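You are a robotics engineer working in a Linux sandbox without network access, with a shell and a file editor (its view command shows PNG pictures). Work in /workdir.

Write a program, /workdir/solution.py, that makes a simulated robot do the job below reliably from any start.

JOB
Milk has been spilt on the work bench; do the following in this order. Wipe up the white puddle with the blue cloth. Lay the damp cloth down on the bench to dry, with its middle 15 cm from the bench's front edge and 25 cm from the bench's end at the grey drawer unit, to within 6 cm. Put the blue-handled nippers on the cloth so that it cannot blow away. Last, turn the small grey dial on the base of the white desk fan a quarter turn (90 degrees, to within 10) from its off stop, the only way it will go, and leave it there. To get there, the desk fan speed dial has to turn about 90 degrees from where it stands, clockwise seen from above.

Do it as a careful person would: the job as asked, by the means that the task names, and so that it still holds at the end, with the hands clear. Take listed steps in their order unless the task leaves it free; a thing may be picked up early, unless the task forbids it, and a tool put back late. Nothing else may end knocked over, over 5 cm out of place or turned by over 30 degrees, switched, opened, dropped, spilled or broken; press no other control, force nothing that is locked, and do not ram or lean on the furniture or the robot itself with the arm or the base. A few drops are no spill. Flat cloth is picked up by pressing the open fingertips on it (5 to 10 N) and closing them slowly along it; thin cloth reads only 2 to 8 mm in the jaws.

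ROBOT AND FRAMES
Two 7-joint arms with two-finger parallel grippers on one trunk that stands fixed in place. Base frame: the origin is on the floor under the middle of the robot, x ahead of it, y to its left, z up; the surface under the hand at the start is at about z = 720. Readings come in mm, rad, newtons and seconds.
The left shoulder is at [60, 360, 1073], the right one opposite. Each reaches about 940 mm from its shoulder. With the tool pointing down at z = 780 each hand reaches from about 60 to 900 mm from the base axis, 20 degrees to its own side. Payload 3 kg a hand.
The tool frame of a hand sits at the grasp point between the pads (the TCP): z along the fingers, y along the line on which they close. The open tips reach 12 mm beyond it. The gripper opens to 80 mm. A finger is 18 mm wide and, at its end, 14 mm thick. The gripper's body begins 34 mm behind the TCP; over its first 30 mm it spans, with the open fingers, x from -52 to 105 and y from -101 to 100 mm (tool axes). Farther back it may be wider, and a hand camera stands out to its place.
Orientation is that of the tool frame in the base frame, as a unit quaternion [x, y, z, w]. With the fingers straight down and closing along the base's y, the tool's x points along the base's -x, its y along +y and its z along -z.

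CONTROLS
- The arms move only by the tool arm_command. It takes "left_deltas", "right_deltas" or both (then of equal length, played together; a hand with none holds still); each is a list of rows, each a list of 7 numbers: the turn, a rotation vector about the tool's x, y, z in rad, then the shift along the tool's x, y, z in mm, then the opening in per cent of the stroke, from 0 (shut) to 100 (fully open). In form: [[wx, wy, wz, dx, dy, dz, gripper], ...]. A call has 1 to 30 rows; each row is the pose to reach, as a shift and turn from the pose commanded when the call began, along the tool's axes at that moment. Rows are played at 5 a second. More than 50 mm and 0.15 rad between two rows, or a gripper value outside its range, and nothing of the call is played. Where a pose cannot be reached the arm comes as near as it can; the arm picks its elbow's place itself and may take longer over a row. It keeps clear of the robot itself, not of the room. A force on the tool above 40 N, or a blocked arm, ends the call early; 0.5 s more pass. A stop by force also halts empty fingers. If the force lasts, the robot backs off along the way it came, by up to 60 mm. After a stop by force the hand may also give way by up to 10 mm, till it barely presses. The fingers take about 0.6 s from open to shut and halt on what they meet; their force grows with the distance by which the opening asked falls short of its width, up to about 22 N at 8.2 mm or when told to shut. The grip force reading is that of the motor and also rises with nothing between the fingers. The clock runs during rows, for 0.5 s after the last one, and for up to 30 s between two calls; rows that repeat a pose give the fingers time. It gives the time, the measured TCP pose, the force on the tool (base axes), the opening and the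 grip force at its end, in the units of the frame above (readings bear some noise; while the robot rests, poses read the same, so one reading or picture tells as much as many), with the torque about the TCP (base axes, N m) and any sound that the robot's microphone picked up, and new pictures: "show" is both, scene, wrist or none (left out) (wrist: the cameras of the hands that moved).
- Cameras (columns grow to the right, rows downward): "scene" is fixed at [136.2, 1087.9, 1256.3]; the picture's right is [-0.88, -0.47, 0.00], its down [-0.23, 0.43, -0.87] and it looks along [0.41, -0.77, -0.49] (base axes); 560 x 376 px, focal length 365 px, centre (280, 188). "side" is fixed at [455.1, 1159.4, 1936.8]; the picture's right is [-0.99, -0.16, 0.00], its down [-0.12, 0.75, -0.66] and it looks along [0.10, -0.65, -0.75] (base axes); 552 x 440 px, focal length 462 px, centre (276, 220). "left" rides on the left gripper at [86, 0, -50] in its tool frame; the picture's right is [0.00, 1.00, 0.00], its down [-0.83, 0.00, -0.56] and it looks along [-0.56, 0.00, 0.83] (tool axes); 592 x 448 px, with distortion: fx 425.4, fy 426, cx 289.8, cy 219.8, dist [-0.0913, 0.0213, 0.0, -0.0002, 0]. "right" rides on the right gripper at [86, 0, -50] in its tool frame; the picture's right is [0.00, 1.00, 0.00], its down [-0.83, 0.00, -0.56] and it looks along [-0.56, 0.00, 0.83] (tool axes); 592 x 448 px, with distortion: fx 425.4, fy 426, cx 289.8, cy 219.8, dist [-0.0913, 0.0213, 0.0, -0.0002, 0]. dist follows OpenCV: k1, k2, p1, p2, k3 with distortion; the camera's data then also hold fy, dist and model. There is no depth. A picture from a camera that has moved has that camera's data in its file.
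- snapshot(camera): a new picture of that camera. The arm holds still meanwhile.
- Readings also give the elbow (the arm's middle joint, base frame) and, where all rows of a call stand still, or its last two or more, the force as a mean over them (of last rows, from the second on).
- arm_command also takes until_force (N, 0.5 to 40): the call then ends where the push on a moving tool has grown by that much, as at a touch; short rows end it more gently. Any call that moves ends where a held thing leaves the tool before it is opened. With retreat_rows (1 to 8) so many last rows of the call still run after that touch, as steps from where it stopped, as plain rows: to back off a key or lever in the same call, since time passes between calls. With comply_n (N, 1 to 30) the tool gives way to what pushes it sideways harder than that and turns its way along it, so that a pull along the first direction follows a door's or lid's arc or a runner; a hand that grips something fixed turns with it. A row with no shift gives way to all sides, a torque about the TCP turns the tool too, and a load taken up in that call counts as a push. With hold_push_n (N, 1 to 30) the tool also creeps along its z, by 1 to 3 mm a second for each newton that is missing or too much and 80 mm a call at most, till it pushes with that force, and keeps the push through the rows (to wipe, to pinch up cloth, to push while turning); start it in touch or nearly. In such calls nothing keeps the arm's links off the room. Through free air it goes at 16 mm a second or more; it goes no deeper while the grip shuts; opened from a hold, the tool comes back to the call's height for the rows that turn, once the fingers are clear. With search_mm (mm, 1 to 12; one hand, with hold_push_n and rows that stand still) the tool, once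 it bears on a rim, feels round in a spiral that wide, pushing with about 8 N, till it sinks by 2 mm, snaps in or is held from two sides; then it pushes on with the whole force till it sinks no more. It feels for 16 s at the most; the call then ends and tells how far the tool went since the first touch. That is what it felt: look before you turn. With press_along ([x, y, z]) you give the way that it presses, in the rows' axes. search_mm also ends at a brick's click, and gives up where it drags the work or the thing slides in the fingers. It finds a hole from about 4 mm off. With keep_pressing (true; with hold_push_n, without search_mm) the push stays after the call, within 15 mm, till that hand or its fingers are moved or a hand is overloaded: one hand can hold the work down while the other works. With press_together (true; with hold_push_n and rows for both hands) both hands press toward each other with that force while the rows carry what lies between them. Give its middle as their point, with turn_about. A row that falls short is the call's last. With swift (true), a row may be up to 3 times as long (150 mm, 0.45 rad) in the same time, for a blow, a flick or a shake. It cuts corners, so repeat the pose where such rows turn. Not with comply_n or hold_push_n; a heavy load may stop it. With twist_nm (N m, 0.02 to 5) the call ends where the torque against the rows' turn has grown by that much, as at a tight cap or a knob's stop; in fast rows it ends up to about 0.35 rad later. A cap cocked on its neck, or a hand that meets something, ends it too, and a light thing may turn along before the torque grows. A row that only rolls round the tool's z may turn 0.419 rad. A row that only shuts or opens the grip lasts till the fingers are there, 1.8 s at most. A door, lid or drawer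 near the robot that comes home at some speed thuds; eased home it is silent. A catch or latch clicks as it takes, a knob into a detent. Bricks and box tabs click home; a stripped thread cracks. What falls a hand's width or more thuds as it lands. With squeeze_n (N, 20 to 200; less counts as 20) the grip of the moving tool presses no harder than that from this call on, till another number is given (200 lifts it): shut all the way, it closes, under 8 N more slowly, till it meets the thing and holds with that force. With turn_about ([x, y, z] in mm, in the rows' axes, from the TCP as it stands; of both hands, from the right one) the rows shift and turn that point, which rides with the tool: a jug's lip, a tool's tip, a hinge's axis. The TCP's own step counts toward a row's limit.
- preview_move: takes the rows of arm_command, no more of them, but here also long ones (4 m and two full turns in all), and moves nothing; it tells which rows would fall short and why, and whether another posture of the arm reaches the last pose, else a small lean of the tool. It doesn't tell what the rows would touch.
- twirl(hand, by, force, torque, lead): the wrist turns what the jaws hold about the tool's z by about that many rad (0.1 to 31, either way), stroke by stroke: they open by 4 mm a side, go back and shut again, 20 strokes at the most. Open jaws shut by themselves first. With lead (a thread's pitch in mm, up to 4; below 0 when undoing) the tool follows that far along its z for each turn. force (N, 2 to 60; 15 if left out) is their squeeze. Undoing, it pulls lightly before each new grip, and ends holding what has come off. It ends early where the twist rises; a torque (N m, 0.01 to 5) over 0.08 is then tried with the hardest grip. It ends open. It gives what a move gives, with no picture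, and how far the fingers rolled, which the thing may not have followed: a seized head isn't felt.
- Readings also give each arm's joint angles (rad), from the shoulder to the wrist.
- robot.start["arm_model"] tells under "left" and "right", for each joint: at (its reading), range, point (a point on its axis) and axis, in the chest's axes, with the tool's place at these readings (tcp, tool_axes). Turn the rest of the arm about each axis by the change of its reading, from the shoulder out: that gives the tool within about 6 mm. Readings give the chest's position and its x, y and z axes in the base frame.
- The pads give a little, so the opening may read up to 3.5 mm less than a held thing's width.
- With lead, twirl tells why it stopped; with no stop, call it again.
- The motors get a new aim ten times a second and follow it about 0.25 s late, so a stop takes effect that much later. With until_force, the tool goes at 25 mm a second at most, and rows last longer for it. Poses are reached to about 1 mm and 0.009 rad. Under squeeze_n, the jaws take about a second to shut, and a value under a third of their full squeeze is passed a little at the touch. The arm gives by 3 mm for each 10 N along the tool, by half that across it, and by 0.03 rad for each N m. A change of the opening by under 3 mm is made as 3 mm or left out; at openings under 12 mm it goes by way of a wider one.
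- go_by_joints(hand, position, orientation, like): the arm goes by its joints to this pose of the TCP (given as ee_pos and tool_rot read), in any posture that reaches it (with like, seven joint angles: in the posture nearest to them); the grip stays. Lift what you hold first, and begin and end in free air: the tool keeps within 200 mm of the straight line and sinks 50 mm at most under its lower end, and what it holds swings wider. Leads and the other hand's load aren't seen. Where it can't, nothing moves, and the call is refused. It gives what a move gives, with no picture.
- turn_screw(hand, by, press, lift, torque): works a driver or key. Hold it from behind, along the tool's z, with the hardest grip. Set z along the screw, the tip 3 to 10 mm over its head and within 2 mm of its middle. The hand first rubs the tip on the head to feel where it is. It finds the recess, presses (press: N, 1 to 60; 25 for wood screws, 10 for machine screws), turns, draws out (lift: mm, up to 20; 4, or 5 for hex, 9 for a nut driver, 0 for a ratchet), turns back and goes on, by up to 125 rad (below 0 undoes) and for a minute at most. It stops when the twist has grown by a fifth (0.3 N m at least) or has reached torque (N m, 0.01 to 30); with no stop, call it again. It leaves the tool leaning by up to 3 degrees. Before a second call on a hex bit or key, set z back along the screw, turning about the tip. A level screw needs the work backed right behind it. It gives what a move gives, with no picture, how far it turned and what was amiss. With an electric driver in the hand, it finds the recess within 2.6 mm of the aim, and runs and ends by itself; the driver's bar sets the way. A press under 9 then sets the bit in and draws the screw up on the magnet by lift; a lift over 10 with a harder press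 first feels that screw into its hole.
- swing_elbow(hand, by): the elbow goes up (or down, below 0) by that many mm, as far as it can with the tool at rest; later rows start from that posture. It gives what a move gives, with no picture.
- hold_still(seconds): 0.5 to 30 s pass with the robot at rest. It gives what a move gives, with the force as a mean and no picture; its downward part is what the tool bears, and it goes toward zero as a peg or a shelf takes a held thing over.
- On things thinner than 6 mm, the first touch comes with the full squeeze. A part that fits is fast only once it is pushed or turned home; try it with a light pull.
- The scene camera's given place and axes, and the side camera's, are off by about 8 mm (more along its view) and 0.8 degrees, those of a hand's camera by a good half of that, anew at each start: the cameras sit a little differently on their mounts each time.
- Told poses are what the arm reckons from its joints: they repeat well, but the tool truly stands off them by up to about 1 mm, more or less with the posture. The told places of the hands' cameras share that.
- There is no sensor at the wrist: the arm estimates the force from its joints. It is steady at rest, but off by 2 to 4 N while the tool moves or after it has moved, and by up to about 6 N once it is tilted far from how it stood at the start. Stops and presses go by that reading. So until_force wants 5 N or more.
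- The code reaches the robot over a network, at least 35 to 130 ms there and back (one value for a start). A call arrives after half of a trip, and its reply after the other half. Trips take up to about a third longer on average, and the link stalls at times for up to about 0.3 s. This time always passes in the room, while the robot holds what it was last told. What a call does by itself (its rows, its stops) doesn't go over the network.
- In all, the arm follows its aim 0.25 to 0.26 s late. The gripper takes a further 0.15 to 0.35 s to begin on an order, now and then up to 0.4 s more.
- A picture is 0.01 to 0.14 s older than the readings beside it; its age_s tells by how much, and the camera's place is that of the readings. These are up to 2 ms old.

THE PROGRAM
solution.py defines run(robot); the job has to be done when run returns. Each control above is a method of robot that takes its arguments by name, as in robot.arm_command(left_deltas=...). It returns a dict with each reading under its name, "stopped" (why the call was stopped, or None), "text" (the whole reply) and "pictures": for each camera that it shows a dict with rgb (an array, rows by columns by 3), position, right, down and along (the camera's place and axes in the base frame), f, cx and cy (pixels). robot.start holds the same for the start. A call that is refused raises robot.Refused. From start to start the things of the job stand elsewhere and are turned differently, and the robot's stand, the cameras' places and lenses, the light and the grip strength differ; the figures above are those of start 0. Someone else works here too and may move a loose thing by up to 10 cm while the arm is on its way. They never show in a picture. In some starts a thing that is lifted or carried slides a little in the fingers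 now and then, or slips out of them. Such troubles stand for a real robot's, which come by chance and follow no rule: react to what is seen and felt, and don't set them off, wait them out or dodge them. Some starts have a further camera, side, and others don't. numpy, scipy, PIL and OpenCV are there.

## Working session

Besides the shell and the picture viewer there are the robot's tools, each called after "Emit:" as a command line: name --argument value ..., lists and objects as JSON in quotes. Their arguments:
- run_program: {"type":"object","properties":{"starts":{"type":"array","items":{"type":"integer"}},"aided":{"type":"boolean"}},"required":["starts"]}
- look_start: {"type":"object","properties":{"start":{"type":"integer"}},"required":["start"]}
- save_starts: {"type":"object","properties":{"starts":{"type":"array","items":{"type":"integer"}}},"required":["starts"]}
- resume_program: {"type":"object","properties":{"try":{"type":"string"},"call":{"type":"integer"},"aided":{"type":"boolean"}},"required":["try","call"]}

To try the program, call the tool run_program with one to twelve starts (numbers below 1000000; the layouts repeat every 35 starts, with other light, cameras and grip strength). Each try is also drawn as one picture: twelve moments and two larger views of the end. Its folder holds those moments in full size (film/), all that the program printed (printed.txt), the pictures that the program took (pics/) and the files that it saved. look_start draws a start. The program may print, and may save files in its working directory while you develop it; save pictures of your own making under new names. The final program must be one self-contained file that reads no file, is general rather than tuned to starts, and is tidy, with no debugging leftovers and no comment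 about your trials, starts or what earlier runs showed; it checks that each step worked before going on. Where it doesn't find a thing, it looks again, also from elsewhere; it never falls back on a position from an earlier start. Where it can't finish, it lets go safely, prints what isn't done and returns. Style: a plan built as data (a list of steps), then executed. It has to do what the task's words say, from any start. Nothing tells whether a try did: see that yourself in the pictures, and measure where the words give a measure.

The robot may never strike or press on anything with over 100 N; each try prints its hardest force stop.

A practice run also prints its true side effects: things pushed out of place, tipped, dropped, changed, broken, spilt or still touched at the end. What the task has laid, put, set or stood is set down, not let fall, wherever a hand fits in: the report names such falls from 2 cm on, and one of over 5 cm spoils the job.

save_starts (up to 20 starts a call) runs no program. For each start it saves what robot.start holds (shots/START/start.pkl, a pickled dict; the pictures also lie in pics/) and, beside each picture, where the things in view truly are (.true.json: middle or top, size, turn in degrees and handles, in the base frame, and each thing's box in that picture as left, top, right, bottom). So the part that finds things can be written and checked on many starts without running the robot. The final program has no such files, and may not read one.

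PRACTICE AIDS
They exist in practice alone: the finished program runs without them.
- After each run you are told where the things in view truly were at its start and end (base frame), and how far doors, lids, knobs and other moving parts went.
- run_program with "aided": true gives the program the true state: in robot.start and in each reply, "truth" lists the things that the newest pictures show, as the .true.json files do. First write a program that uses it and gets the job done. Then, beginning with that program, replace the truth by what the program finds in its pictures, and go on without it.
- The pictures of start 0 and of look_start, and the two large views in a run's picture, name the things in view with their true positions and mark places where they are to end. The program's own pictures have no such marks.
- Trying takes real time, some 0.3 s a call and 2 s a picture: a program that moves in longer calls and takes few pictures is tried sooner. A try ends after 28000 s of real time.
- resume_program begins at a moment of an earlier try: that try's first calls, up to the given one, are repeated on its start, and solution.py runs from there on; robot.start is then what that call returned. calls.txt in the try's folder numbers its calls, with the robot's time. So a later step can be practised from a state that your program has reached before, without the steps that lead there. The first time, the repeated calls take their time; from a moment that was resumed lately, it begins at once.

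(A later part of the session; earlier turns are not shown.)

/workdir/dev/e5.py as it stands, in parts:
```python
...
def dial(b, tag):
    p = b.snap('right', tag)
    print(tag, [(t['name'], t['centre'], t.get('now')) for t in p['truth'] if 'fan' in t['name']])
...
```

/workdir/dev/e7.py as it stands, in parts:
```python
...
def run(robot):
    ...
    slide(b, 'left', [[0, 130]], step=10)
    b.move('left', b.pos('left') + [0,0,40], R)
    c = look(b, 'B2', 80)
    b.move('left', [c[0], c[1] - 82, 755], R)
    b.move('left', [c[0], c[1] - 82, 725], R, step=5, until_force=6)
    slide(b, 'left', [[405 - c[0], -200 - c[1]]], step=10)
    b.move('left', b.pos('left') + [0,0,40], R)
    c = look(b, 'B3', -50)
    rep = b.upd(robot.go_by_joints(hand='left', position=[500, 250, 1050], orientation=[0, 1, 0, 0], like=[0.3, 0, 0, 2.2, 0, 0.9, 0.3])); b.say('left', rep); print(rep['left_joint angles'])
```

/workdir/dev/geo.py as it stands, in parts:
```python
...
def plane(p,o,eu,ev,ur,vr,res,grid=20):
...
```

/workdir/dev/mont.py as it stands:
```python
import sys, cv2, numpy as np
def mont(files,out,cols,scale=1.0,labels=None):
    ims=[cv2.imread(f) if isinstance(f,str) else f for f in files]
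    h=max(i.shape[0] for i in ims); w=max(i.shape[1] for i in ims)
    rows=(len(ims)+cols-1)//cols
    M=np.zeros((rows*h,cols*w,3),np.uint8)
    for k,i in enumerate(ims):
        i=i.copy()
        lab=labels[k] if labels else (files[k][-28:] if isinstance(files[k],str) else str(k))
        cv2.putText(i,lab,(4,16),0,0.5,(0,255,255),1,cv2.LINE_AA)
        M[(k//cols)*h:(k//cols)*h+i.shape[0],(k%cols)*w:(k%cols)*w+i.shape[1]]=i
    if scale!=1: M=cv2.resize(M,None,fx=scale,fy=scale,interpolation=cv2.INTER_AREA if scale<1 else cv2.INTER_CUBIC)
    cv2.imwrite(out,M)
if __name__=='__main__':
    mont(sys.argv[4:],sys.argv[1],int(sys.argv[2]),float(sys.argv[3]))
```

```bash
mkdir -p /workdir/src; cd /workdir; cat > src/a_head.py <<'E'
"""Wipe up the milk, lay the cloth out to dry, weigh it down with the nippers, turn the fan's dial.

Lengths are in mm and angles in degrees. A hand's pose is (x, y, z, yaw, lean): with no yaw and no
lean the fingers point down and close along the base's y; a positive lean tips them away from the
hand's camera.
"""
import cv2
import numpy as np
from scipy import ndimage, optimize
from scipy.spatial.transform import Rotation

TOP = 720.0                                  # height of the bench top
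CAMERA = np.array([86.0, 0.0, -50.0])        # the hand camera's place in the tool frame
CAMERA_PITCH = 34.0                          # its angle to the fingers
SHOULDER = {"left": np.array([60.0, 360.0]), "right": np.array([60.0, -360.0])}


class Failure(Exception):
    """A step cannot be finished."""


def unit(angle):
    return np.array([np.cos(np.radians(angle)), np.sin(np.radians(angle))])


def bearing(vector):
    return float(np.degrees(np.arctan2(vector[1], vector[0])))


def wrap(angle, about=0.0):
    return (angle - about + 180.0) % 360.0 - 180.0 + about


def norm(vector):
    return float(np.linalg.norm(vector))


def turned(points, angle):
    """Points of the plane, turned about the origin."""
    return np.asarray(points, float) @ np.array([unit(angle), unit(angle + 90)])


def at_height(points, z):
    points = np.asarray(points, float)
    return np.concatenate([points, np.full(points.shape[:-1] + (1,), float(z))], -1)


def tool_axes(yaw, lean):
    return Rotation.from_euler("ZY", [yaw, -lean], degrees=True).as_matrix() * [-1.0, 1.0, -1.0]


def box_corners(xs, ys, zs):
    return np.array([[x, y, z] for x in xs for y in ys for z in zs], float)


def disc(diameter):
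    size = int(diameter) | 1
    return cv2.getStructuringElement(cv2.MORPH_ELLIPSE, (size, size))


def grown(mask, diameter):
    return cv2.dilate(mask.astype(np.uint8), disc(diameter)) > 0


def opened(mask, diameter):
    return cv2.morphologyEx(mask.astype(np.uint8), cv2.MORPH_OPEN, disc(diameter)) > 0


def blobs(mask, least=1):
    """The connected parts of a mask with at least so many cells, largest first."""
    count, labels, stats, _ = cv2.connectedComponentsWithStats(mask.astype(np.uint8))
    order = sorted(range(1, count), key=lambda k: -stats[k, cv2.CC_STAT_AREA])
    return [labels == k for k in order if stats[k, cv2.CC_STAT_AREA] >= least]
E
cat > src/b_view.py <<'E'


# ---------------------------------------------------------------- pictures

class Mount:
    """What has been learnt about one hand camera: its colour cast and how it sits on the hand."""

    def __init__(self):
        self.cast = None
        self.shift = np.zeros(3)
        self.tilt = np.zeros(3)


class View:
    """A hand camera's picture, with the means to relate it to the room."""

    def __init__(self, picture, mount, gap):
        self.picture, self.mount = picture, mount
        self.told_axes = np.array([picture[key] for key in ("right", "down", "along")], float)
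        self.told_origin = np.array(picture["position"], float)
        self.lens = np.array([[picture["f"], 0, picture["cx"] - 0.5],
                              [0, picture.get("fy", picture["f"]), picture["cy"] - 0.5], [0, 0, 1]])
        self.dist = np.array(picture.get("dist", np.zeros(5)), float)
        rgb = cv2.GaussianBlur(np.asarray(picture["rgb"], np.float32), (0, 0), 0.7)
        logs = np.log(rgb + 6)
        chroma = logs[..., :2] - logs[..., 1:]
        if mount.cast is None:
            warm = (chroma[..., 0] > 0.08) & (chroma[..., 1] > 0.18)
            mount.cast = np.median(chroma[warm], axis=0) - [0.19, 0.29] if warm.mean() > 0.1 else None
        chroma = chroma - (0 if mount.cast is None else mount.cast)
        self.layers = np.dstack([chroma, rgb.mean(2), self.clear_of_fingers(gap)]).astype(np.float32)

    def frame(self):
        axes = Rotation.from_rotvec(self.mount.tilt).as_matrix() @ self.told_axes
        return self.told_origin + self.mount.shift @ self.told_axes, axes

    def pixels_of(self, local):
        depth = np.maximum(local[..., 2], 1e-3)
        x, y = local[..., 0] / depth, local[..., 1] / depth
        k1, k2, p1, p2, k3 = self.dist
        r = np.minimum(x * x + y * y, 4.0)
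        gain = 1 + r * (k1 + r * (k2 + r * k3))
        u = x * gain + 2 * p1 * x * y + p2 * (r + 2 * x * x)
        v = y * gain + 2 * p2 * x * y + p1 * (r + 2 * y * y)
        pixels = np.stack([u * self.lens[0, 0] + self.lens[0, 2], v * self.lens[1, 1] + self.lens[1, 2]], -1)
        return np.clip(pixels, -2000, 2000).astype(np.float32)

    def project(self, points):
        origin, axes = self.frame()
        return self.pixels_of((np.asarray(points, float) - origin) @ axes.T)

    def rays(self, pixels):
        flat = cv2.undistortPoints(np.asarray(pixels, float).reshape(-1, 1, 2), self.lens, self.dist)
        return at_height(flat.reshape(-1, 2), 1)

    def land(self, rays, z=TOP):
        """Where rays, given in the camera's axes, meet a level plane."""
        origin, axes = self.frame()
        ways = rays @ axes
        return origin[:2] + ways[:, :2] * ((z - origin[2]) / ways[:, 2:])

    def clear_of_fingers(self, gap):
        clear = np.ones(self.picture["rgb"].shape[:2], np.float32)
        s, c = np.sin(np.radians(CAMERA_PITCH)), np.cos(np.radians(CAMERA_PITCH))
        axes = np.array([[0, 1, 0], [-c, 0, -s], [-s, 0, c]])
        for side in (-1, 1):
            finger = box_corners((-18, 17), (side * (gap / 2 - 9), side * (gap / 2 + 38)), (-34, 19))
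            outline = cv2.convexHull(self.pixels_of((finger - CAMERA) @ axes.T).astype(np.int32))
            cv2.fillConvexPoly(clear, outline, 0)
        return clear

    def sample(self, points):
        """The picture's layers at a two-dimensional array of points of the room."""
        return cv2.remap(self.layers, self.project(points), None, cv2.INTER_LINEAR)


class Colours:
    """The layers of a picture, sorted into the colours that matter on this bench."""

    def __init__(self, layers):
        red, green, self.light, clear = np.moveaxis(layers, -1, 0)
        self.warmth = red + green
        self.seen = clear > 0.99
        self.wood = self.seen & (self.warmth > 0.24) & (red > 0.06)
        self.blue = self.seen & (self.warmth < -0.3) & (green < -0.14)
        self.grey = self.seen & (np.abs(self.warmth) < 0.2) & (np.abs(red) < 0.12)


class Map(Colours):
    """A picture laid onto a square of a level plane, as if seen from straight above."""

    def __init__(self, view, middle, reach, cell=2.0, z=TOP):
        steps = np.arange(-reach, reach + cell / 2, cell)
        self.cell = cell
        self.xy = np.stack(np.meshgrid(steps + middle[0], steps + middle[1], indexing="ij"), -1)
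        super().__init__(view.sample(at_height(self.xy, z)))

    def area(self, mask):
        return mask.sum() * self.cell ** 2

    def cut_off(self, mask):
        """Whether a part of the map runs on into what the picture doesn't show."""
        return bool((np.pad(grown(mask, 7), 1, mode="edge") & ~np.pad(self.seen, 1)).any())


def whole_map(view, cell=2.0, z=TOP):
    return Map(view, view.land(np.array([[0, 0, 1.0]]), z)[0], 440, cell, z)


def grain_matches(first, second, middle, reach):
    """Pairs of rays of two views that meet on the same spot of the wood's grain."""
    half, slack = 22, 20
    maps = [Map(view, middle, reach, 1.0) for view in (first, second)]
    grains = []
    for flat in maps:
        logs = np.log(flat.light + 6)
        grains.append(cv2.GaussianBlur(logs, (0, 0), 1.2) - cv2.GaussianBlur(logs, (0, 0), 8))
    bare = cv2.erode((maps[0].wood & maps[1].wood).astype(np.uint8), np.ones((2 * half + 13,) * 2, np.uint8))
    wide = half + slack
    spots = []
    for i in range(wide, len(bare) - wide, 24):
        for j in range(wide, len(bare) - wide, 24):
            if not bare[i, j]:
                continue
            score = cv2.matchTemplate(grains[1][i - wide:i + wide + 1, j - wide:j + wide + 1],
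                                      grains[0][i - half:i + half + 1, j - half:j + half + 1],
                                      cv2.TM_CCOEFF_NORMED)
            a, b = np.unravel_index(score.argmax(), score.shape)
            if score[a, b] > 0.7 and 0 < a < 2 * slack and 0 < b < 2 * slack:
                peaks = np.array([score[a - 1:a + 2, b], score[a, b - 1:b + 2]], float)
                fine = (peaks[:, 0] - peaks[:, 2]) / (2 * (peaks @ [1, -2, 1]) - 1e-9)
                spots.append([maps[0].xy[i, j], maps[0].xy[i, j] + [a - slack, b - slack] + fine])
    spots = np.reshape(spots, (-1, 2, 2))
    rays = []
    for k, view in enumerate((first, second)):
        origin, axes = view.frame()
        rays.append((at_height(spots[:, k], TOP) - origin) @ axes.T)
    return rays


def calibrate(views, middle):
    """Find how the camera sits on the hand, so that views from several sides agree on the wood."""
    mount = views[0].mount
    spread = np.array([4.0] * 3 + [0.008] * 3)
    pairs = [(a, b, *grain_matches(a, b, middle, 340)) for k, a in enumerate(views) for b in views[:k]]
    if sum(len(pair[2]) for pair in pairs) < 30:
        return

    def misfit(guess):
        mount.shift, mount.tilt = np.split(guess * spread, 2)
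        gaps = [(a.land(first) - b.land(second)).ravel() for a, b, first, second in pairs]
        return np.concatenate(gaps + [guess])

    rough = optimize.least_squares(misfit, np.zeros(6), loss="soft_l1").x
    fine = optimize.least_squares(misfit, rough, loss="cauchy", f_scale=1.5).x
    return misfit(fine)
E
cat > dev/off.py <<'E'
import sys,glob,json,pickle,os
sys.path.insert(0,'/workdir/dev')
for _f in sorted(glob.glob('/workdir/src/[a-z]_*.py')): exec(compile(open(_f).read(),_f,'exec'))
from mont import mont
L=lambda f:pickle.load(open(f,'rb'))
def layout(s):
    T=json.load(open(f'/workdir/shots/{s%35}/pics/000_scene.true.json'))['things']
    top=[t for t in T if t['name'].startswith('bare')][0]['top']
    return np.array([top[0]-120,top[1]-580]), [t for t in T if t['name']=='blue end nippers'][0]
def load(d,names,mount):
    return [View(L(f'{d}/{n}.pkl'),mount,80) for n in names]
def runs(pat): return [(d,int(d.split('start')[1])) for d in sorted(glob.glob('/workdir/runs/'+pat+'_*'))]
def rgbmap(view,middle,reach,cell,z,yaw=0):
    st=np.arange(-reach,reach+cell/2,cell); xy=turned(np.stack(np.meshgrid(st,st,indexing='ij'),-1),yaw)+middle
    return cv2.remap(np.ascontiguousarray(view.picture['rgb'][:,:,::-1]),view.project(at_height(xy,z)),None,cv2.INTER_CUBIC)
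E
cat > /tmp/t.py <<'E'
exec(open('/workdir/dev/off.py').read())
import time
M={}
for d,s in runs('010'):
    C,n=layout(s); m=Mount(); V=load(d,['A','V1','V2','V3','V4'],m); t=time.time()
    r=calibrate(V,C+[280,230])
    out=[np.round(m.shift,1),np.round(np.degrees(m.tilt),2),len(r)//2,'med %.2f'%np.median(abs(r)),'%.1fs'%(time.time()-t),np.round(m.cast,2)]
    M[s]=(m.cast,m.shift.copy(),m.tilt.copy())
    m.shift*=0;m.tilt*=0
    r=calibrate([V[0],V[2],V[3]],C+[280,230]); print(s,*out,'|',np.round(m.shift,1),np.round(np.degrees(m.tilt),2))
pickle.dump(M,open('/workdir/dev/mounts.pkl','wb'))
E
python3 /tmp/t.py
```

```text
42 [-6.8  2.   5.2] [-0.06 -0.06  0.17] 483 med 0.36 1.3s [0.05 0.  ] | [-5.7  2.4  4.1] [-0.11  0.06  0.17]
45 [2.  0.6 5.3] [0.27 0.01 0.58] 364 med 0.21 1.1s [0.05 0.04] | [2.3 0.8 4.9] [0.25 0.04 0.59]
48 [ -2.3  -3.1 -13. ] [-0.25  0.17  0.03] 516 med 0.21 1.2s [0.07 0.05] | [ -1.6  -2.8 -13.5] [-0.29  0.24  0.04]
49 [ 0.9 -5.4  7.9] [-0.05 -0.39  0.29] 478 med 0.30 1.2s [0.06 0.06] | [ 1.6 -4.1  6.6] [-0.24 -0.32  0.26]
51 [-1.4 -1.4 -0.2] [ 0.06 -0.13  0.37] 618 med 0.26 1.3s [0.05 0.03] | [-1.  -1.  -0.7] [ 0.01 -0.08  0.38]
53 [ 1.7 -2.3  1. ] [-0.11 -0.27 -0.48] 540 med 0.16 1.3s [0.1  0.08] | [ 1.9 -1.8  0.6] [-0.18 -0.25 -0.49]
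57 [-2.6  1.9  2.4] [-0.09 -0.23 -0.21] 501 med 0.33 1.3s [0.06 0.03] | [-2.3  1.8  1.9] [-0.1  -0.19 -0.18]
60 [ 3.6 -1.8  6.2] [-0.25 -0.07  0.27] 731 med 0.17 1.4s [0.04 0.03] | [ 3.9 -1.9  6. ] [-0.24 -0.04  0.29]
63 [-2.6 -0.7 -7.4] [-0.19 -0.32 -0.35] 587 med 0.39 1.2s [ 0.03 -0.  ] | [-1.  -1.1 -7.9] [-0.14 -0.13 -0.3 ]
65 [ -3.7  -5.1 -13.2] [ 0.43 -0.11  0.55] 560 med 0.33 1.2s [ 0.02 -0.01] | [ -2.9  -6.  -13.2] [0.54 0.   0.61]
68 [-2.1  1.1 -1.8] [ 0.38 -0.01 -0.27] 487 med 0.30 1.3s [-0.01 -0.03] | [-1.1  1.9 -2.7] [ 0.27  0.09 -0.26]
79 [-2.7  0.8  4.7] [ 0.56 -0.28  0.1 ] 378 med 0.18 1.2s [ 0.05 -0.02] | [-2.4  1.   4.4] [ 0.53 -0.25  0.11]
```

```bash
cd /workdir; cat >> dev/off.py <<'E'
def mount_of(s):
    m=Mount(); m.cast,m.shift,m.tilt=L('/workdir/dev/mounts.pkl')[s]; return m
E
cat > /tmp/t.py <<'E'
exec(open('/workdir/dev/off.py').read())
ims=[]
for d,s in runs('010'):
    C,n=layout(s); m=mount_of(s); v=load(d,['N1'],m)[0]
    t=[t for t in v.picture['truth'] if t['name'].startswith('handle of')][0]
    im=rgbmap(v,np.array(t['pivot'][:2])+35*unit(n['yaw']-7.5),65,0.4,728,n['yaw']-7.5)
    for a in range(-20,100,10):
        r=int((a-35+65)/0.4); cv2.line(im,(0,r),(12 if a%50 else 30,r),(0,255,0),1)
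    for b in range(-30,31,10):
        c=int((b+65)/0.4); cv2.line(im,(c,0),(c,12),(0,255,0),1)
    cv2.drawMarker(im,(int(65/0.4),int(30/0.4)),(0,0,255),0,10,1)
    ims.append(im[:,60:-60])
mont(ims,'/workdir/view/a.png',6,1.3)
E
python3 /tmp/t.py
```

```text
(no output)
```

View /workdir/view/a.png

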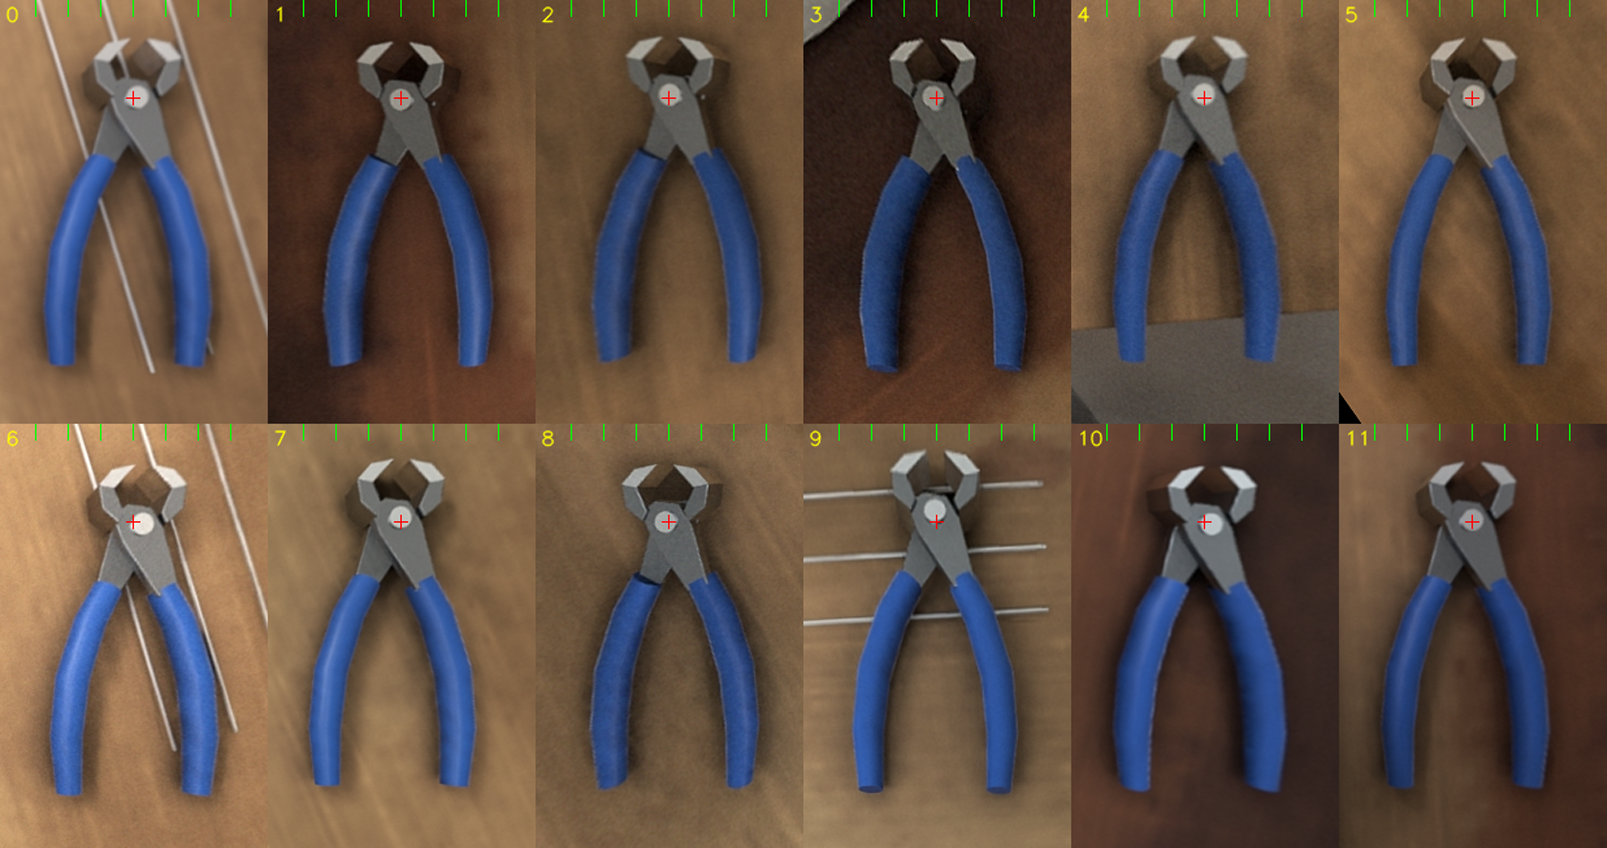

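```bash
cd /workdir; cat > /tmp/t.py <<'E'
exec(open('/workdir/dev/off.py').read())
ims=[]
def ring(r,z,c): return at_height(np.array([unit(a)*r for a in range(0,360,10)])+c,z)
for d,s in runs('010')[5:11:2]:
  for nm in ('V1','D1','D2','V3'):
    C,n=layout(s); m=mount_of(s); v=load(d,[nm],m)[0]; D=C+[580,150]
    c=v.project([*D,768]).astype(int); k=5; h=38
    im=cv2.resize(np.ascontiguousarray(v.picture['rgb'][c[1]-h:c[1]+h,c[0]-h:c[0]+h,::-1]),None,fx=k,fy=k,interpolation=cv2.INTER_CUBIC)
    f=lambda P:np.round((v.project(P)-(c-h)+0.5)*k-0.5).astype(np.int32)
    for P in (ring(15,756,D),ring(15,770,D),at_height(np.array([[-14,-4.5],[14,-4.5],[14,4.5],[-14,4.5]])+D,779)):
        cv2.polylines(im,[f(P)],True,(0,0,255),1)
    ims.append(im)
mont(ims,'/workdir/view/a.png',4,1)
E
python3 /tmp/t.py
```

```text
(no output)
```

View /workdir/view/a.png

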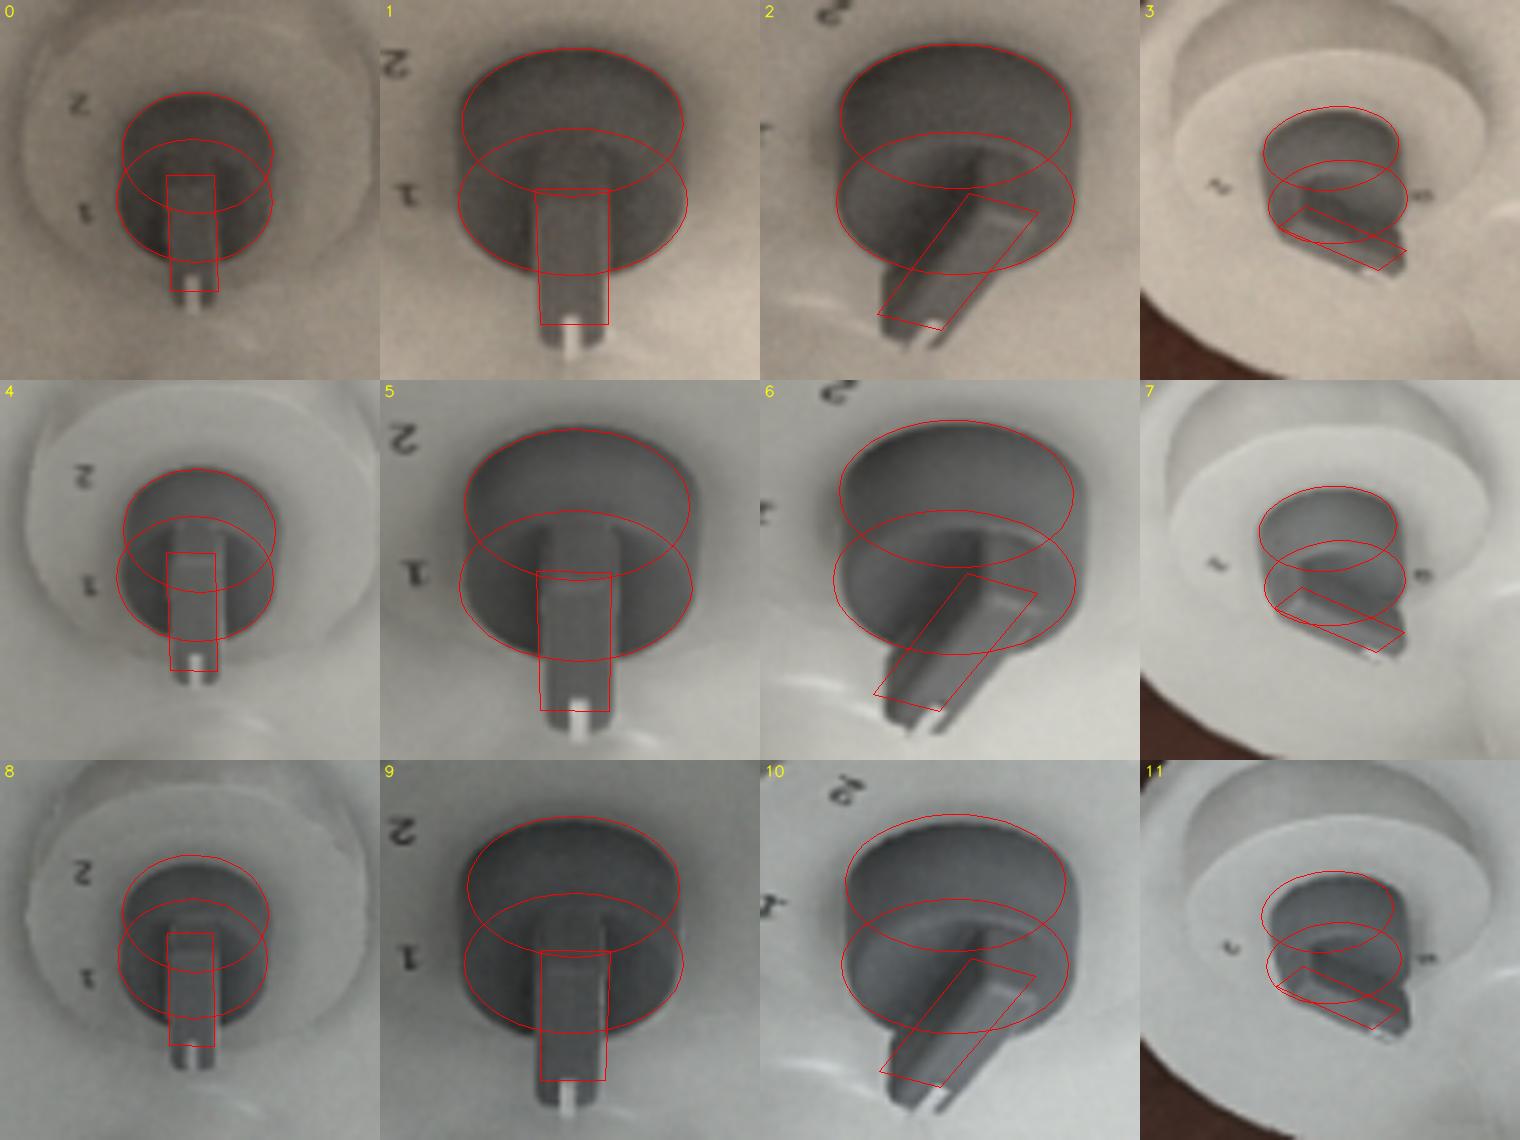

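```bash
cd /workdir; cat > src/c_find.py <<'E'


# ---------------------------------------------------------------- finding things

class Bench:
    """The corner where the front edge meets the end at the drawer unit."""

    def __init__(self, corner, heading):
        self.corner, self.heading = corner, heading

    def place(self, from_front, from_end):
        return self.corner + turned([from_front, from_end], self.heading)

    def measure(self, points):
        """How far points lie from the front edge and from the end."""
        return turned(np.asarray(points) - self.corner, -self.heading)


def straight_edge(top, seen, xy):
    """The line along which the top begins, going down the columns of a map: a point and a direction."""
    first = top.argmax(0)
    columns = [j for j in np.flatnonzero(top.any(0)) if first[j] > 4 and seen[first[j] - 4, j]]
    if len(columns) < 60:
        return None
    points = (xy[first[columns], columns] + xy[first[columns] - 1, columns]) / 2
    best = np.zeros(len(points), bool)
    for k in range(0, len(points) - 40, 5):
        way = points[k + 40] - points[k]
        near = np.abs((points - points[k]) @ unit(bearing(way) + 90)) < 3
        best = near if near.sum() > best.sum() else best
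    if best.sum() < 60:
        return None
    line = cv2.fitLine(points[best].astype(np.float32), cv2.DIST_L2, 0, 0.01, 0.01).ravel().astype(float)
    return line[2:], line[:2]


def find_bench(view):
    flat = whole_map(view)
    tops = blobs(opened(flat.wood, 7), 10000)
    if not tops:
        return None
    front = straight_edge(tops[0], flat.seen, flat.xy)
    end = straight_edge(tops[0].T, flat.seen.T, flat.xy.transpose(1, 0, 2))
    if front is None or end is None or abs(front[1] @ end[1]) > 0.1:
        return None
    along = np.linalg.solve(np.array([front[1], -end[1]]).T, end[0] - front[0])[0]
    return Bench(front[0] + along * front[1], bearing(front[1] * np.sign(front[1][1])) - 90)


class Patch:
    """Something flat on the bench, as the points that it covers."""

    def __init__(self, flat, mask):
        self.points = flat.xy[mask]
        self.middle = self.points.mean(0)
        self.area = flat.area(mask)
        self.whole = not flat.cut_off(mask)

    def span(self, way):
        along = self.points @ way
        return np.percentile(along, 0.3), np.percentile(along, 99.7)

    def covers(self, spot):
        return np.linalg.norm(self.points - spot, axis=1).min() < 2


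def find_cloth(view):
    flat = whole_map(view, z=TOP + 4)
    parts = blobs(opened(ndimage.binary_fill_holes(flat.blue), 9), 1500)
    return Patch(flat, ndimage.binary_fill_holes(parts[0])) if parts else None


def find_milk(view, least):
    """The white patches of at least so many square mm that lie flat on the light wood, largest first."""
    flat = whole_map(view, z=TOP + 1)
    if not flat.wood.any():
        return []
    wood_light = np.percentile(flat.light[flat.wood], 70)
    found = []
    for part in blobs(opened(flat.grey & (flat.light > 0.9 * wood_light), 3), least / flat.cell ** 2):
        rim = grown(part, 11) & ~grown(part, 5) & flat.seen
        on_wood = (flat.wood & (flat.light > 0.6 * wood_light)) | flat.blue
        if rim.any() and on_wood[rim].mean() > 0.85 and np.median(flat.light[part]) > wood_light:
            found.append(Patch(flat, part))
    return found


class Nippers:
    """The nippers as they lie: the rivet's place and the direction from it to the handles."""

    LINE = np.array([[20, 10.5], [28, 14.3], [35, 17], [43, 19], [50, 20.5], [58, 21], [65, 21], [72, 20.7], [79, 20]])
    HANDLES = np.concatenate([(LINE + [0, side]) * [1, hand] for side in (-2, 2) for hand in (-1, 1)
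                              for LINE in [LINE]])
    BESIDE_HANDLES = np.concatenate([(LINE[1:] + [0, side]) * [1, hand] for side in (-8.5, 8.5) for hand in (-1, 1)
                                     for LINE in [LINE]] + [[[87, 20], [87, -20]] * 3])
    STEEL = np.array([[0, 0], [-3, 0], [5, 0], [10, 0]] + [[a, b * hand] for hand in (-1, 1) for a, b in
                     [(3, 3), (8, 4), (13, 6), (-4, 9.5), (-9, 11), (-14, 8)]], float)
    BESIDE_STEEL = np.array([[-23, 0], [26, 0]] + [[a, b * hand] for hand in (-1, 1) for a, b in
                            [(-22, 9), (-16, 17), (-8, 18), (4, 14), (11, 15)]], float)
    OUTLINE = np.array([[-18, -11], [-9, -14], [20, -16], [50, -25], [83, -25],
                        [83, 25], [50, 25], [20, 16], [-9, 14], [-18, 11]], float)
    MIDDLE = 32.0

    def __init__(self, rivet, heading):
        self.rivet, self.heading = np.array(rivet, float), float(heading)

    def at(self, points):
        return self.rivet + turned(points, self.heading)

    def station(self, along):
        return self.at([along, 0])

    def body(self):
        """Points that fill the outline."""
        grid = np.mgrid[-18:84:4, -24:25:4].reshape(2, -1).T.astype(float)
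        half = np.interp(grid[:, 0], *self.OUTLINE[:4:-1].T)
        return self.at(grid[np.abs(grid[:, 1]) <= half])


def find_nippers(view, near=None):
    """Match the nippers' shape, blue handles on a steel head, to the picture."""
    flat = whole_map(view, 1.5, TOP + 7) if near is None else Map(view, near, 170, 1.0, TOP + 7)
    if not flat.blue.any():
        return None
    bright = flat.light > 0.35 * np.percentile(flat.light[flat.seen], 70)
    steel = flat.grey & bright
    blue, grey = (cv2.GaussianBlur(mask.astype(np.float32), (0, 0), 1.5 / flat.cell) for mask in (flat.blue, steel))

    def mean_of(field, points, rivets, heading):
        cells = ((rivets[:, None] + turned(points, heading) - flat.xy[0, 0]) / flat.cell).astype(np.float32)
        return cv2.remap(field, cells[..., ::-1].copy(), None, cv2.INTER_LINEAR).mean(1)

    def score(rivets, heading):
        handles = mean_of(blue, Nippers.HANDLES, rivets, heading)
        head = mean_of(grey, Nippers.STEEL, rivets, heading) - mean_of(grey, Nippers.BESIDE_STEEL, rivets, heading)
        return handles * (head + 1 - mean_of(blue, Nippers.BESIDE_HANDLES, rivets, heading)) + handles - 1

    rivets = flat.xy[::2, ::2][(grown(steel, 5) & grown(flat.blue, 54 / flat.cell))[::2, ::2]][:30000]
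    if not len(rivets):
        return None
    scores = np.array([score(rivets, heading) for heading in range(0, 360, 5)])
    turn, k = np.unravel_index(scores.argmax(), scores.shape)
    guess = np.array([*rivets[k], 5.0 * turn])
    fit = optimize.minimize(lambda p: -score(p[None, :2], p[2])[0], guess, method="Nelder-Mead",
                            options={"initial_simplex": guess + 2 * np.eye(4, 3), "xatol": 0.1})
    found = Nippers(fit.x[:2], wrap(fit.x[2]))
    found.score = -fit.fun
    return found if -fit.fun > 0.4 else None


class Fan:
    """The fan's place: its dial's axis, and the direction from there to the stem."""

    SEAT, KNOB, RIDGE = TOP + 36, TOP + 50, TOP + 61.5   # heights: under the knob, its top, its ridge's top

    def __init__(self, dial, heading):
        self.dial, self.heading = np.array(dial, float), float(heading)

    def distance(self, points):
        """Roughly how far points are from the cage, the motor and the stem."""
        ahead, side = np.moveaxis(turned(points[..., :2] - self.dial, -self.heading), -1, 0)
        off_axis = np.hypot(side, points[..., 2] - TOP - 265)
        u, v = np.abs(ahead - 35) / 50 + 1e-6, off_axis / 134 + 1e-6
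        level = (u ** 3 + v ** 3) ** (1 / 3)
        cage = (level - 1) * level ** 2 / np.hypot(u ** 2 / 50, v ** 2 / 134)
        motor = np.maximum(np.abs(ahead - 120) - 70, off_axis - 60)
        stem = np.maximum(np.hypot(ahead - 67, side) - 20, points[..., 2] - TOP - 265)
        return np.minimum(cage, np.minimum(motor, stem))


def ring_mean(field, cell, inner, outer):
    radius = np.hypot(*np.mgrid[-outer:outer + 0.1:cell, -outer:outer + 0.1:cell])
    kernel = ((radius >= inner) & (radius <= outer)).astype(np.float32)
    return cv2.filter2D(field.astype(np.float32), -1, kernel / kernel.sum())


def find_fan(views, middle):
    """A small dark grey knob in a wide white surround, at the same place from all sides."""
    votes = 0
    for view in views:
        flat = Map(view, middle, 400, 2.0, Fan.KNOB - 4)
        logs = np.log(flat.light + 6)
        contrast = ring_mean(logs, 2, 24, 32) - ring_mean(logs, 2, 0, 12)
        plain = ring_mean(logs, 2, 24, 32) ** 2 + 0.04 > ring_mean(logs ** 2, 2, 24, 32)
        votes = votes + np.clip(contrast, 0, 0.8) * plain * (ring_mean(flat.grey, 2, 0, 40) > 0.9)
    if votes.max() < 0.55:
        return None
    dial, _ = fit_dial(views, flat.xy[np.unravel_index(votes.argmax(), votes.shape)])
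    headings = np.arange(-180, 180)
    middles = dial + 55 * unit(headings).T
    fit = 0
    for view in views:
        inside, outside = (Colours(view.sample(at_height(middles[:, None] + radius * unit(np.arange(0, 360, 4)).T, TOP + 10)))
                           for radius in (91, 100))
        fit = fit + (inside.grey & outside.wood).sum(1)
    return Fan(dial, headings[ndimage.gaussian_filter1d(fit.astype(float), 3, mode="wrap").argmax()])


def fit_dial(views, guess):
    """Match the outline of the knob and its ridge; gives the axis and the ridge's direction (to within 180)."""
    circle = unit(np.arange(0, 360, 15)).T
    knob = np.concatenate([at_height(15.4 * circle, Fan.SEAT), at_height(14.6 * circle, Fan.KNOB)])
    half, zoom = 48, 4
    crops = []
    for view in views:
        middle = view.project([*guess, Fan.KNOB])
        patch = cv2.getRectSubPix(np.log(view.layers[..., 2] + 6), (2 * half + 1,) * 2, tuple(map(float, middle)))
        clear = cv2.getRectSubPix(np.pad(view.layers[1:-1, 1:-1, 3], 1), (41, 41), tuple(map(float, middle)))
        if clear.min() > 0.99:
            edges = cv2.Laplacian(cv2.GaussianBlur(patch, (0, 0), 1.2), cv2.CV_32F)
            crops.append((view, middle - half, cv2.resize(edges, None, fx=zoom, fy=zoom, interpolation=cv2.INTER_CUBIC)))

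    def misfit(p):
        ridge = box_corners((-14, 14), (-4.6, 4.6), (Fan.KNOB, Fan.RIDGE))
        ridge[:, :2] = turned(ridge[:, :2], p[2])
        total = 0.0
        for view, origin, edges in crops:
            mask = np.zeros(edges.shape, np.uint8)
            for solid in (knob, ridge):
                pixels = (view.project(solid + [p[0], p[1], 0]) - origin + 0.5) * zoom - 0.5
                cv2.fillConvexPoly(mask, cv2.convexHull(np.round(pixels * 16).astype(np.int32)), 1, shift=4)
            total -= float(edges[mask > 0].sum())
        return total

    def refined(start):
        return optimize.minimize(misfit, start, method="Nelder-Mead",
                                 options={"initial_simplex": start + np.eye(4, 3) * [2, 2, 6], "xatol": 0.1, "fatol": 1}).x

    best = np.array([*guess, 0.0])
    for _ in range(2):
        best = refined(min((np.array([*best[:2], angle]) for angle in range(0, 180, 10)), key=misfit))
    return best[:2], best[2]
E
cat > /tmp/t.py <<'E'
exec(open('/workdir/dev/off.py').read())
import time
r1=lambda x:np.round(x,1)
for d,s in runs('010'):
    C,n=layout(s); m=mount_of(s); V=load(d,['A','V1','V2','V3','V4'],m); t=time.time()
    b=find_bench(V[0]); ml=Mount(); B=load(d,['B'],ml)[0]; c=find_cloth(B)
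    print(s,'bench',r1(b.corner-C),r1(b.heading),'cloth',r1(c.middle-C),c.area,c.whole,'milk',[[(r1(p.middle-C).tolist(),p.area,p.whole) for p in find_milk(v,150)] for v in (V[0],B,V[1],V[2])])
    piv=np.array(n['centre'][:2])-33*unit(n['yaw']); o=[]
    for v in V+[B]:
        f=find_nippers(v); o.append('-' if f is None else '%.1f/%.0f/%.2f'%(norm(f.rivet-piv),wrap(f.heading-n['yaw']+7.5),f.score))
    f=find_nippers(load(d,['N1'],m)[0],piv); o.append('N %.1f/%.0f/%.2f'%(norm(f.rivet-piv),wrap(f.heading-n['yaw']+7.5),f.score))
    F=find_fan(V[1:],C+[450,230]); D=fit_dial(load(d,['D1','D2'],m),F.dial)
    print('    ',*o,'| fan',r1(F.dial-C-[580,150]),F.heading,r1(D[0]-C-[580,150]),r1(D[1]),'%.1fs'%(time.time()-t))
E
python3 /tmp/t.py
```

```text
Traceback (most recent call last):
  File "/tmp/t.py", line 1, in <module>
    exec(open('/workdir/dev/off.py').read())
    ~~~~^^^^^^^^^^^^^^^^^^^^^^^^^^^^^^^^^^^^
  File "<string>", line 3, in <module>
  File "/workdir/src/c_find.py", line 88, in <module>
    class Nippers:
  File "/workdir/src/c_find.py", line 93, in Nippers
    for LINE in [LINE]])
                 ^^^^
UnboundLocalError: cannot access local variable 'LINE' where it is not associated with a value
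```

```bash
cd /workdir; python3 - <<'E'
s=open('src/c_find.py').read()
a=s.index('class Nippers:'); b=s.index('    MIDDLE = 32.0')
s=s[:a]+'''def both_sides(*parts):
    """Points on one side of an axis, together with their mirror images."""
    half = np.concatenate(parts).astype(float)
    return np.concatenate([half, half[::-1] * [1, -1]])


class Nippers:
    """The nippers as they lie: the rivet's place and the direction from it to the handles."""

    HANDLE = np.array([[20, 10.5], [28, 14.3], [35, 17], [43, 19], [50, 20.5], [58, 21], [65, 21], [72, 20.7], [79, 20]])
    HANDLES = both_sides(HANDLE + [0, 2], HANDLE - [0, 2])
    BESIDE_HANDLES = both_sides(HANDLE[1:] + [0, 8.5], HANDLE[1:] - [0, 8.5], [[87, 18], [87, 20], [87, 22]])
    STEEL = both_sides([[-2, 0], [7, 0], [3, 3], [8, 4], [13, 6], [-4, 9.5], [-9, 11], [-14, 8]])
    BESIDE_STEEL = both_sides([[26, 0], [-23, 3], [-22, 10], [-16, 17], [-8, 18], [4, 14], [11, 15]])
    OUTLINE = np.array([[-18, 11], [-9, 14], [20, 16], [50, 25], [83, 25]], float)
'''+s[b:]
s=s.replace("*self.OUTLINE[:4:-1].T","*self.OUTLINE.T")
open('src/c_find.py','w').write(s)
E
python3 /tmp/t.py
```

```text
42 bench [-8.2 -0.1] -0.2 cloth [283.3 681.1] 33204.0 False milk [[([148.5, 421.4], np.float64(2068.0), False)], [([142.3, 446.0], np.float64(6368.0), True), ([-47.7, 934.5], np.float64(4096.0), False)], [], [([180.8, 425.2], np.float64(328.0), False)]]
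     - 2.7/-1/0.83 5.4/2/1.00 - 2.0/-1/1.43 - N 1.4/-2/1.62 | fan [-0.4 -1. ] 14.0 [-0.6 -1. ] 1.8 1.6s
45 bench [-6.3  0.4] -0.1 cloth [282.1 677.1] 27160.0 False milk [[], [([158.2, 440.9], np.float64(6380.0), True), ([-12.4, 856.1], np.float64(728.0), False)], [], [([177.5, 428.7], np.float64(568.0), False)]]
     - 3.3/1/1.75 3.7/1/1.73 3.3/1/1.66 3.9/2/1.67 - N 2.5/1/1.71 | fan [0.6 0.9] 13.0 [0.2 0.8] 1.5 1.1s
48 bench [-8.9 -0.7] 0.0 cloth [307.  695.5] 40584.0 True milk [[([144.9, 450.9], np.float64(6600.0), True)], [([-40.1, 1014.1], np.float64(7228.0), False), ([154.1, 446.8], np.float64(6408.0), True)], [], [([175.7, 433.5], np.float64(860.0), False)]]
     1.0/0/1.66 - 1.1/-0/1.68 0.8/-1/1.54 1.4/1/1.68 - N 2.2/1/1.74 | fan [0.6 0. ] 15.0 [-0.6 -0.3] 0.5 1.3s
49 bench [-5.5  1.3] -0.2 cloth [302.1 697.7] 40328.0 True milk [[([147.6, 450.5], np.float64(6468.0), True)], [([151.1, 449.2], np.float64(6148.0), True), ([-18.7, 1017.7], np.float64(2780.0), False)], [], [([177.5, 436.5], np.float64(1056.0), False)]]
     4.9/1/0.69 4.7/1/1.69 5.6/3/1.71 3.4/-1/1.61 6.3/2/1.62 - N 4.5/2/1.62 | fan [1.2 0.4] 13.0 [0.6 0.4] 1.4 1.2s
51 bench [-6.6  1.5] -0.0 cloth [291.9 695.8] 39848.0 True milk [[([145.3, 451.7], np.float64(6580.0), True)], [([142.5, 446.7], np.float64(6428.0), True), ([-24.2, 1017.2], np.float64(1964.0), False)], [], [([176.9, 429.4], np.float64(576.0), False)]]
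     4.5/-0/1.77 - - 3.8/-0/0.86 4.0/-0/1.37 - N 3.9/-1/1.71 | fan [0.4 1.1] 15.0 [-0.3  0.9] 2.3 1.5s
53 bench [-7.8  0.3] -0.0 cloth [300.3 697.6] 37280.0 False milk [[([146.0, 449.7], np.float64(6488.0), False), ([95.4, 298.3], np.float64(568.0), True)], [([-40.1, 975.4], np.float64(6444.0), False), ([155.1, 456.6], np.float64(6092.0), True)], [], [([173.6, 436.4], np.float64(1344.0), False)]]
     4.7/1/1.61 - - - - - N 3.2/-1/1.65 | fan [ 0.8 -0.4] 14.0 [ 0.2 -0.1] 0.7 0.9s
57 bench [-7.1 -3.1] -0.1 cloth [286.  679.7] 32572.0 False milk [[([148.0, 424.4], np.float64(2676.0), False)], [([143.8, 446.6], np.float64(6428.0), True), ([-46.5, 933.9], np.float64(4148.0), False)], [], [([176.8, 434.7], np.float64(916.0), False)]]
     - 4.2/0/0.76 3.3/-0/1.44 - 2.3/-2/1.48 - N 1.8/-2/1.59 | fan [ 1.7 -2.4] 14.0 [ 1.2 -2.1] 1.1 1.5s
60 bench [-6.4  0.9] 0.0 cloth [288.2 705.5] 33452.0 False milk [[([145.5, 451.4], np.float64(6560.0), True), ([153.2, 240.3], np.float64(588.0), True)], [([147.0, 479.4], np.float64(2744.0), False)], [], [([177.2, 428.1], np.float64(596.0), False)]]
     4.7/-0/1.64 - 5.5/1/1.64 - - - N 3.4/-2/1.69 | fan [0.4 0.4] 14.0 [0.  0.9] 1.1 1.2s
63 bench [-6.8 -0. ] 0.1 cloth [296.5 702.7] 37120.0 False milk [[([146.2, 451.3], np.float64(6528.0), True), ([123.4, 145.0], np.float64(536.0), True)], [([151.5, 456.3], np.float64(6072.0), False)], [], [([174.9, 437.3], np.float64(1208.0), False)]]
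     3.1/1/1.64 - 3.2/-0/1.55 - - - N 4.4/2/1.73 | fan [1.9 1.1] 14.0 [0.7 0.5] 3.4 1.2s
65 bench [-5.9  0.3] 0.0 cloth [295.9 695.7] 38856.0 True milk [[([146.8, 451.4], np.float64(6532.0), True)], [([-39.5, 1015.4], np.float64(7296.0), False), ([143.0, 452.0], np.float64(6376.0), True)], [], [([174.8, 439.8], np.float64(1392.0), False)]]
     - 6.6/2/0.82 8.6/3/1.51 - 7.2/2/1.67 - N 3.6/-1/1.50 | fan [3.2 0.6] 15.0 [1.1 0.3] 6.0 1.5s
68 bench [-4.9 -0.5] 0.1 cloth [292.4 696.7] 37556.0 False milk [[([147.2, 450.0], np.float64(6544.0), True)], [([145.8, 445.1], np.float64(5984.0), False)], [], [([179.7, 426.0], np.float64(548.0), False)]]
     - 2.4/-1/1.78 1.4/-3/1.72 2.8/-1/1.78 0.9/-2/1.57 - N 2.1/-3/1.72 | fan [ 1.9 -0.7] 14.0 [ 1.4 -0.5] 2.4 1.2s
79 bench [-7.9 -1.2] -0.3 cloth [294.3 692.3] 35064.0 False milk [[([146.1, 425.8], np.float64(2940.0), False)], [([150.5, 454.5], np.float64(6388.0), True), ([-15.5, 940.6], np.float64(1472.0), False)], [], [([175.4, 433.8], np.float64(908.0), False)]]
     3.2/-1/1.71 4.2/-1/1.73 3.2/-2/1.72 3.4/-1/1.74 2.5/-2/1.41 - N 3.2/-1/1.72 | fan [0. 0.] 15.0 [0.  0.4] 2.1 1.4s
```

```bash
cd /workdir; cat > /tmp/t.py <<'E'
exec(open('/workdir/dev/off.py').read())
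ims=[]
d,s=runs('010')[5]
C,n=layout(s); m=mount_of(s)
for nm in ('V1','V2','V3','V4','D1','D2'):
    v=load(d,[nm],m)[0]
    im=rgbmap(v,C+[635,150],130,0.6,730)
    cv2.circle(im,(int(130/.6),int(130/.6)),int(95/.6),(0,255,0),1)
    ims.append(im)
mont(ims,'/workdir/view/a.png',3,1)
r1=lambda x:np.round(x,1)
for d,s in runs('010'):
    C,n=layout(s); m=mount_of(s); D=C+[580,150]
    v=load(d,['N1'],m)[0]; t=[t for t in v.picture['truth'] if t['name'].startswith('handle of')][0]; piv=np.array(t['pivot'][:2])
    o=[]
    for v in load(d,['A','V1','V2','V3','V4','N1'],m):
        f=find_nippers(v); o.append('-' if f is None or f.score<1.3 else str(r1(turned(f.rivet-piv,-f.heading))))
    print(s,*o,'|',[r1(wrap(2*fit_dial([v],D)[1])/2).item() for v in load(d,['V1','V3','D1','D2'],m)])
E
python3 /tmp/t.py
```

```text
42 - - - - [0.2 0.3] [0.3 1. ] | [-1.9, -3.9, 0.2, 2.9]
45 - [ 1.1 -0.2] [ 1.4 -0.6] [ 1.1 -0.2] [ 0.5 -1.4] [0.8 0.1] | [-1.7, -2.7, -1.1, 2.6]
48 [-0.4  1.7] - [-0.5  1.5] [-0.9  2. ] [-0.3  1.3] [-0.5  1. ] | [-0.7, -2.9, -0.3, 2.9]
49 - [-0.  -1.5] [-1.1 -2.5] [-0.6 -0.2] [-0.8 -3.1] [ 1.2 -0.8] | [-1.8, -1.4, -0.7, 3.0]
51 [-0.2 -1.2] - - - [-0.4 -0.7] [-0.5 -0.7] | [-1.6, -3.4, -0.3, 3.8]
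53 [ 1.  -1.2] - - - - [0.3 0. ] | [-2.3, -4.1, -1.6, 3.7]
57 - - [1.4 0.5] - [0.1 1. ] [1.2 3. ] | [-1.7, -2.4, 0.3, 2.6]
60 [-0.3 -1.7] - [-0.2 -2.5] - - [-0.4 -0.6] | [-1.7, -2.9, 0.1, 3.0]
63 [0.2 0.6] - [0.8 0.7] - - [ 0.  -0.7] | [-1.2, -1.5, -0.6, 3.3]
65 - - [-1.3 -5.4] - [-0.9 -4. ] [-1.1 -1.1] | [-1.8, -1.8, 0.0, 2.6]
68 - [0.6 1.2] [0.3 2.4] [1.6 1.8] [-0.  3.] [0.5 1.9] | [-1.8, -3.4, -0.4, 3.4]
79 [ 0.3 -0.5] [ 0.6 -1.4] [ 0.2 -0.5] [ 1.3 -0.5] [-0.5  0.2] [ 0.1 -0.6] | [-1.4, -2.5, -0.1, 4.2]
```

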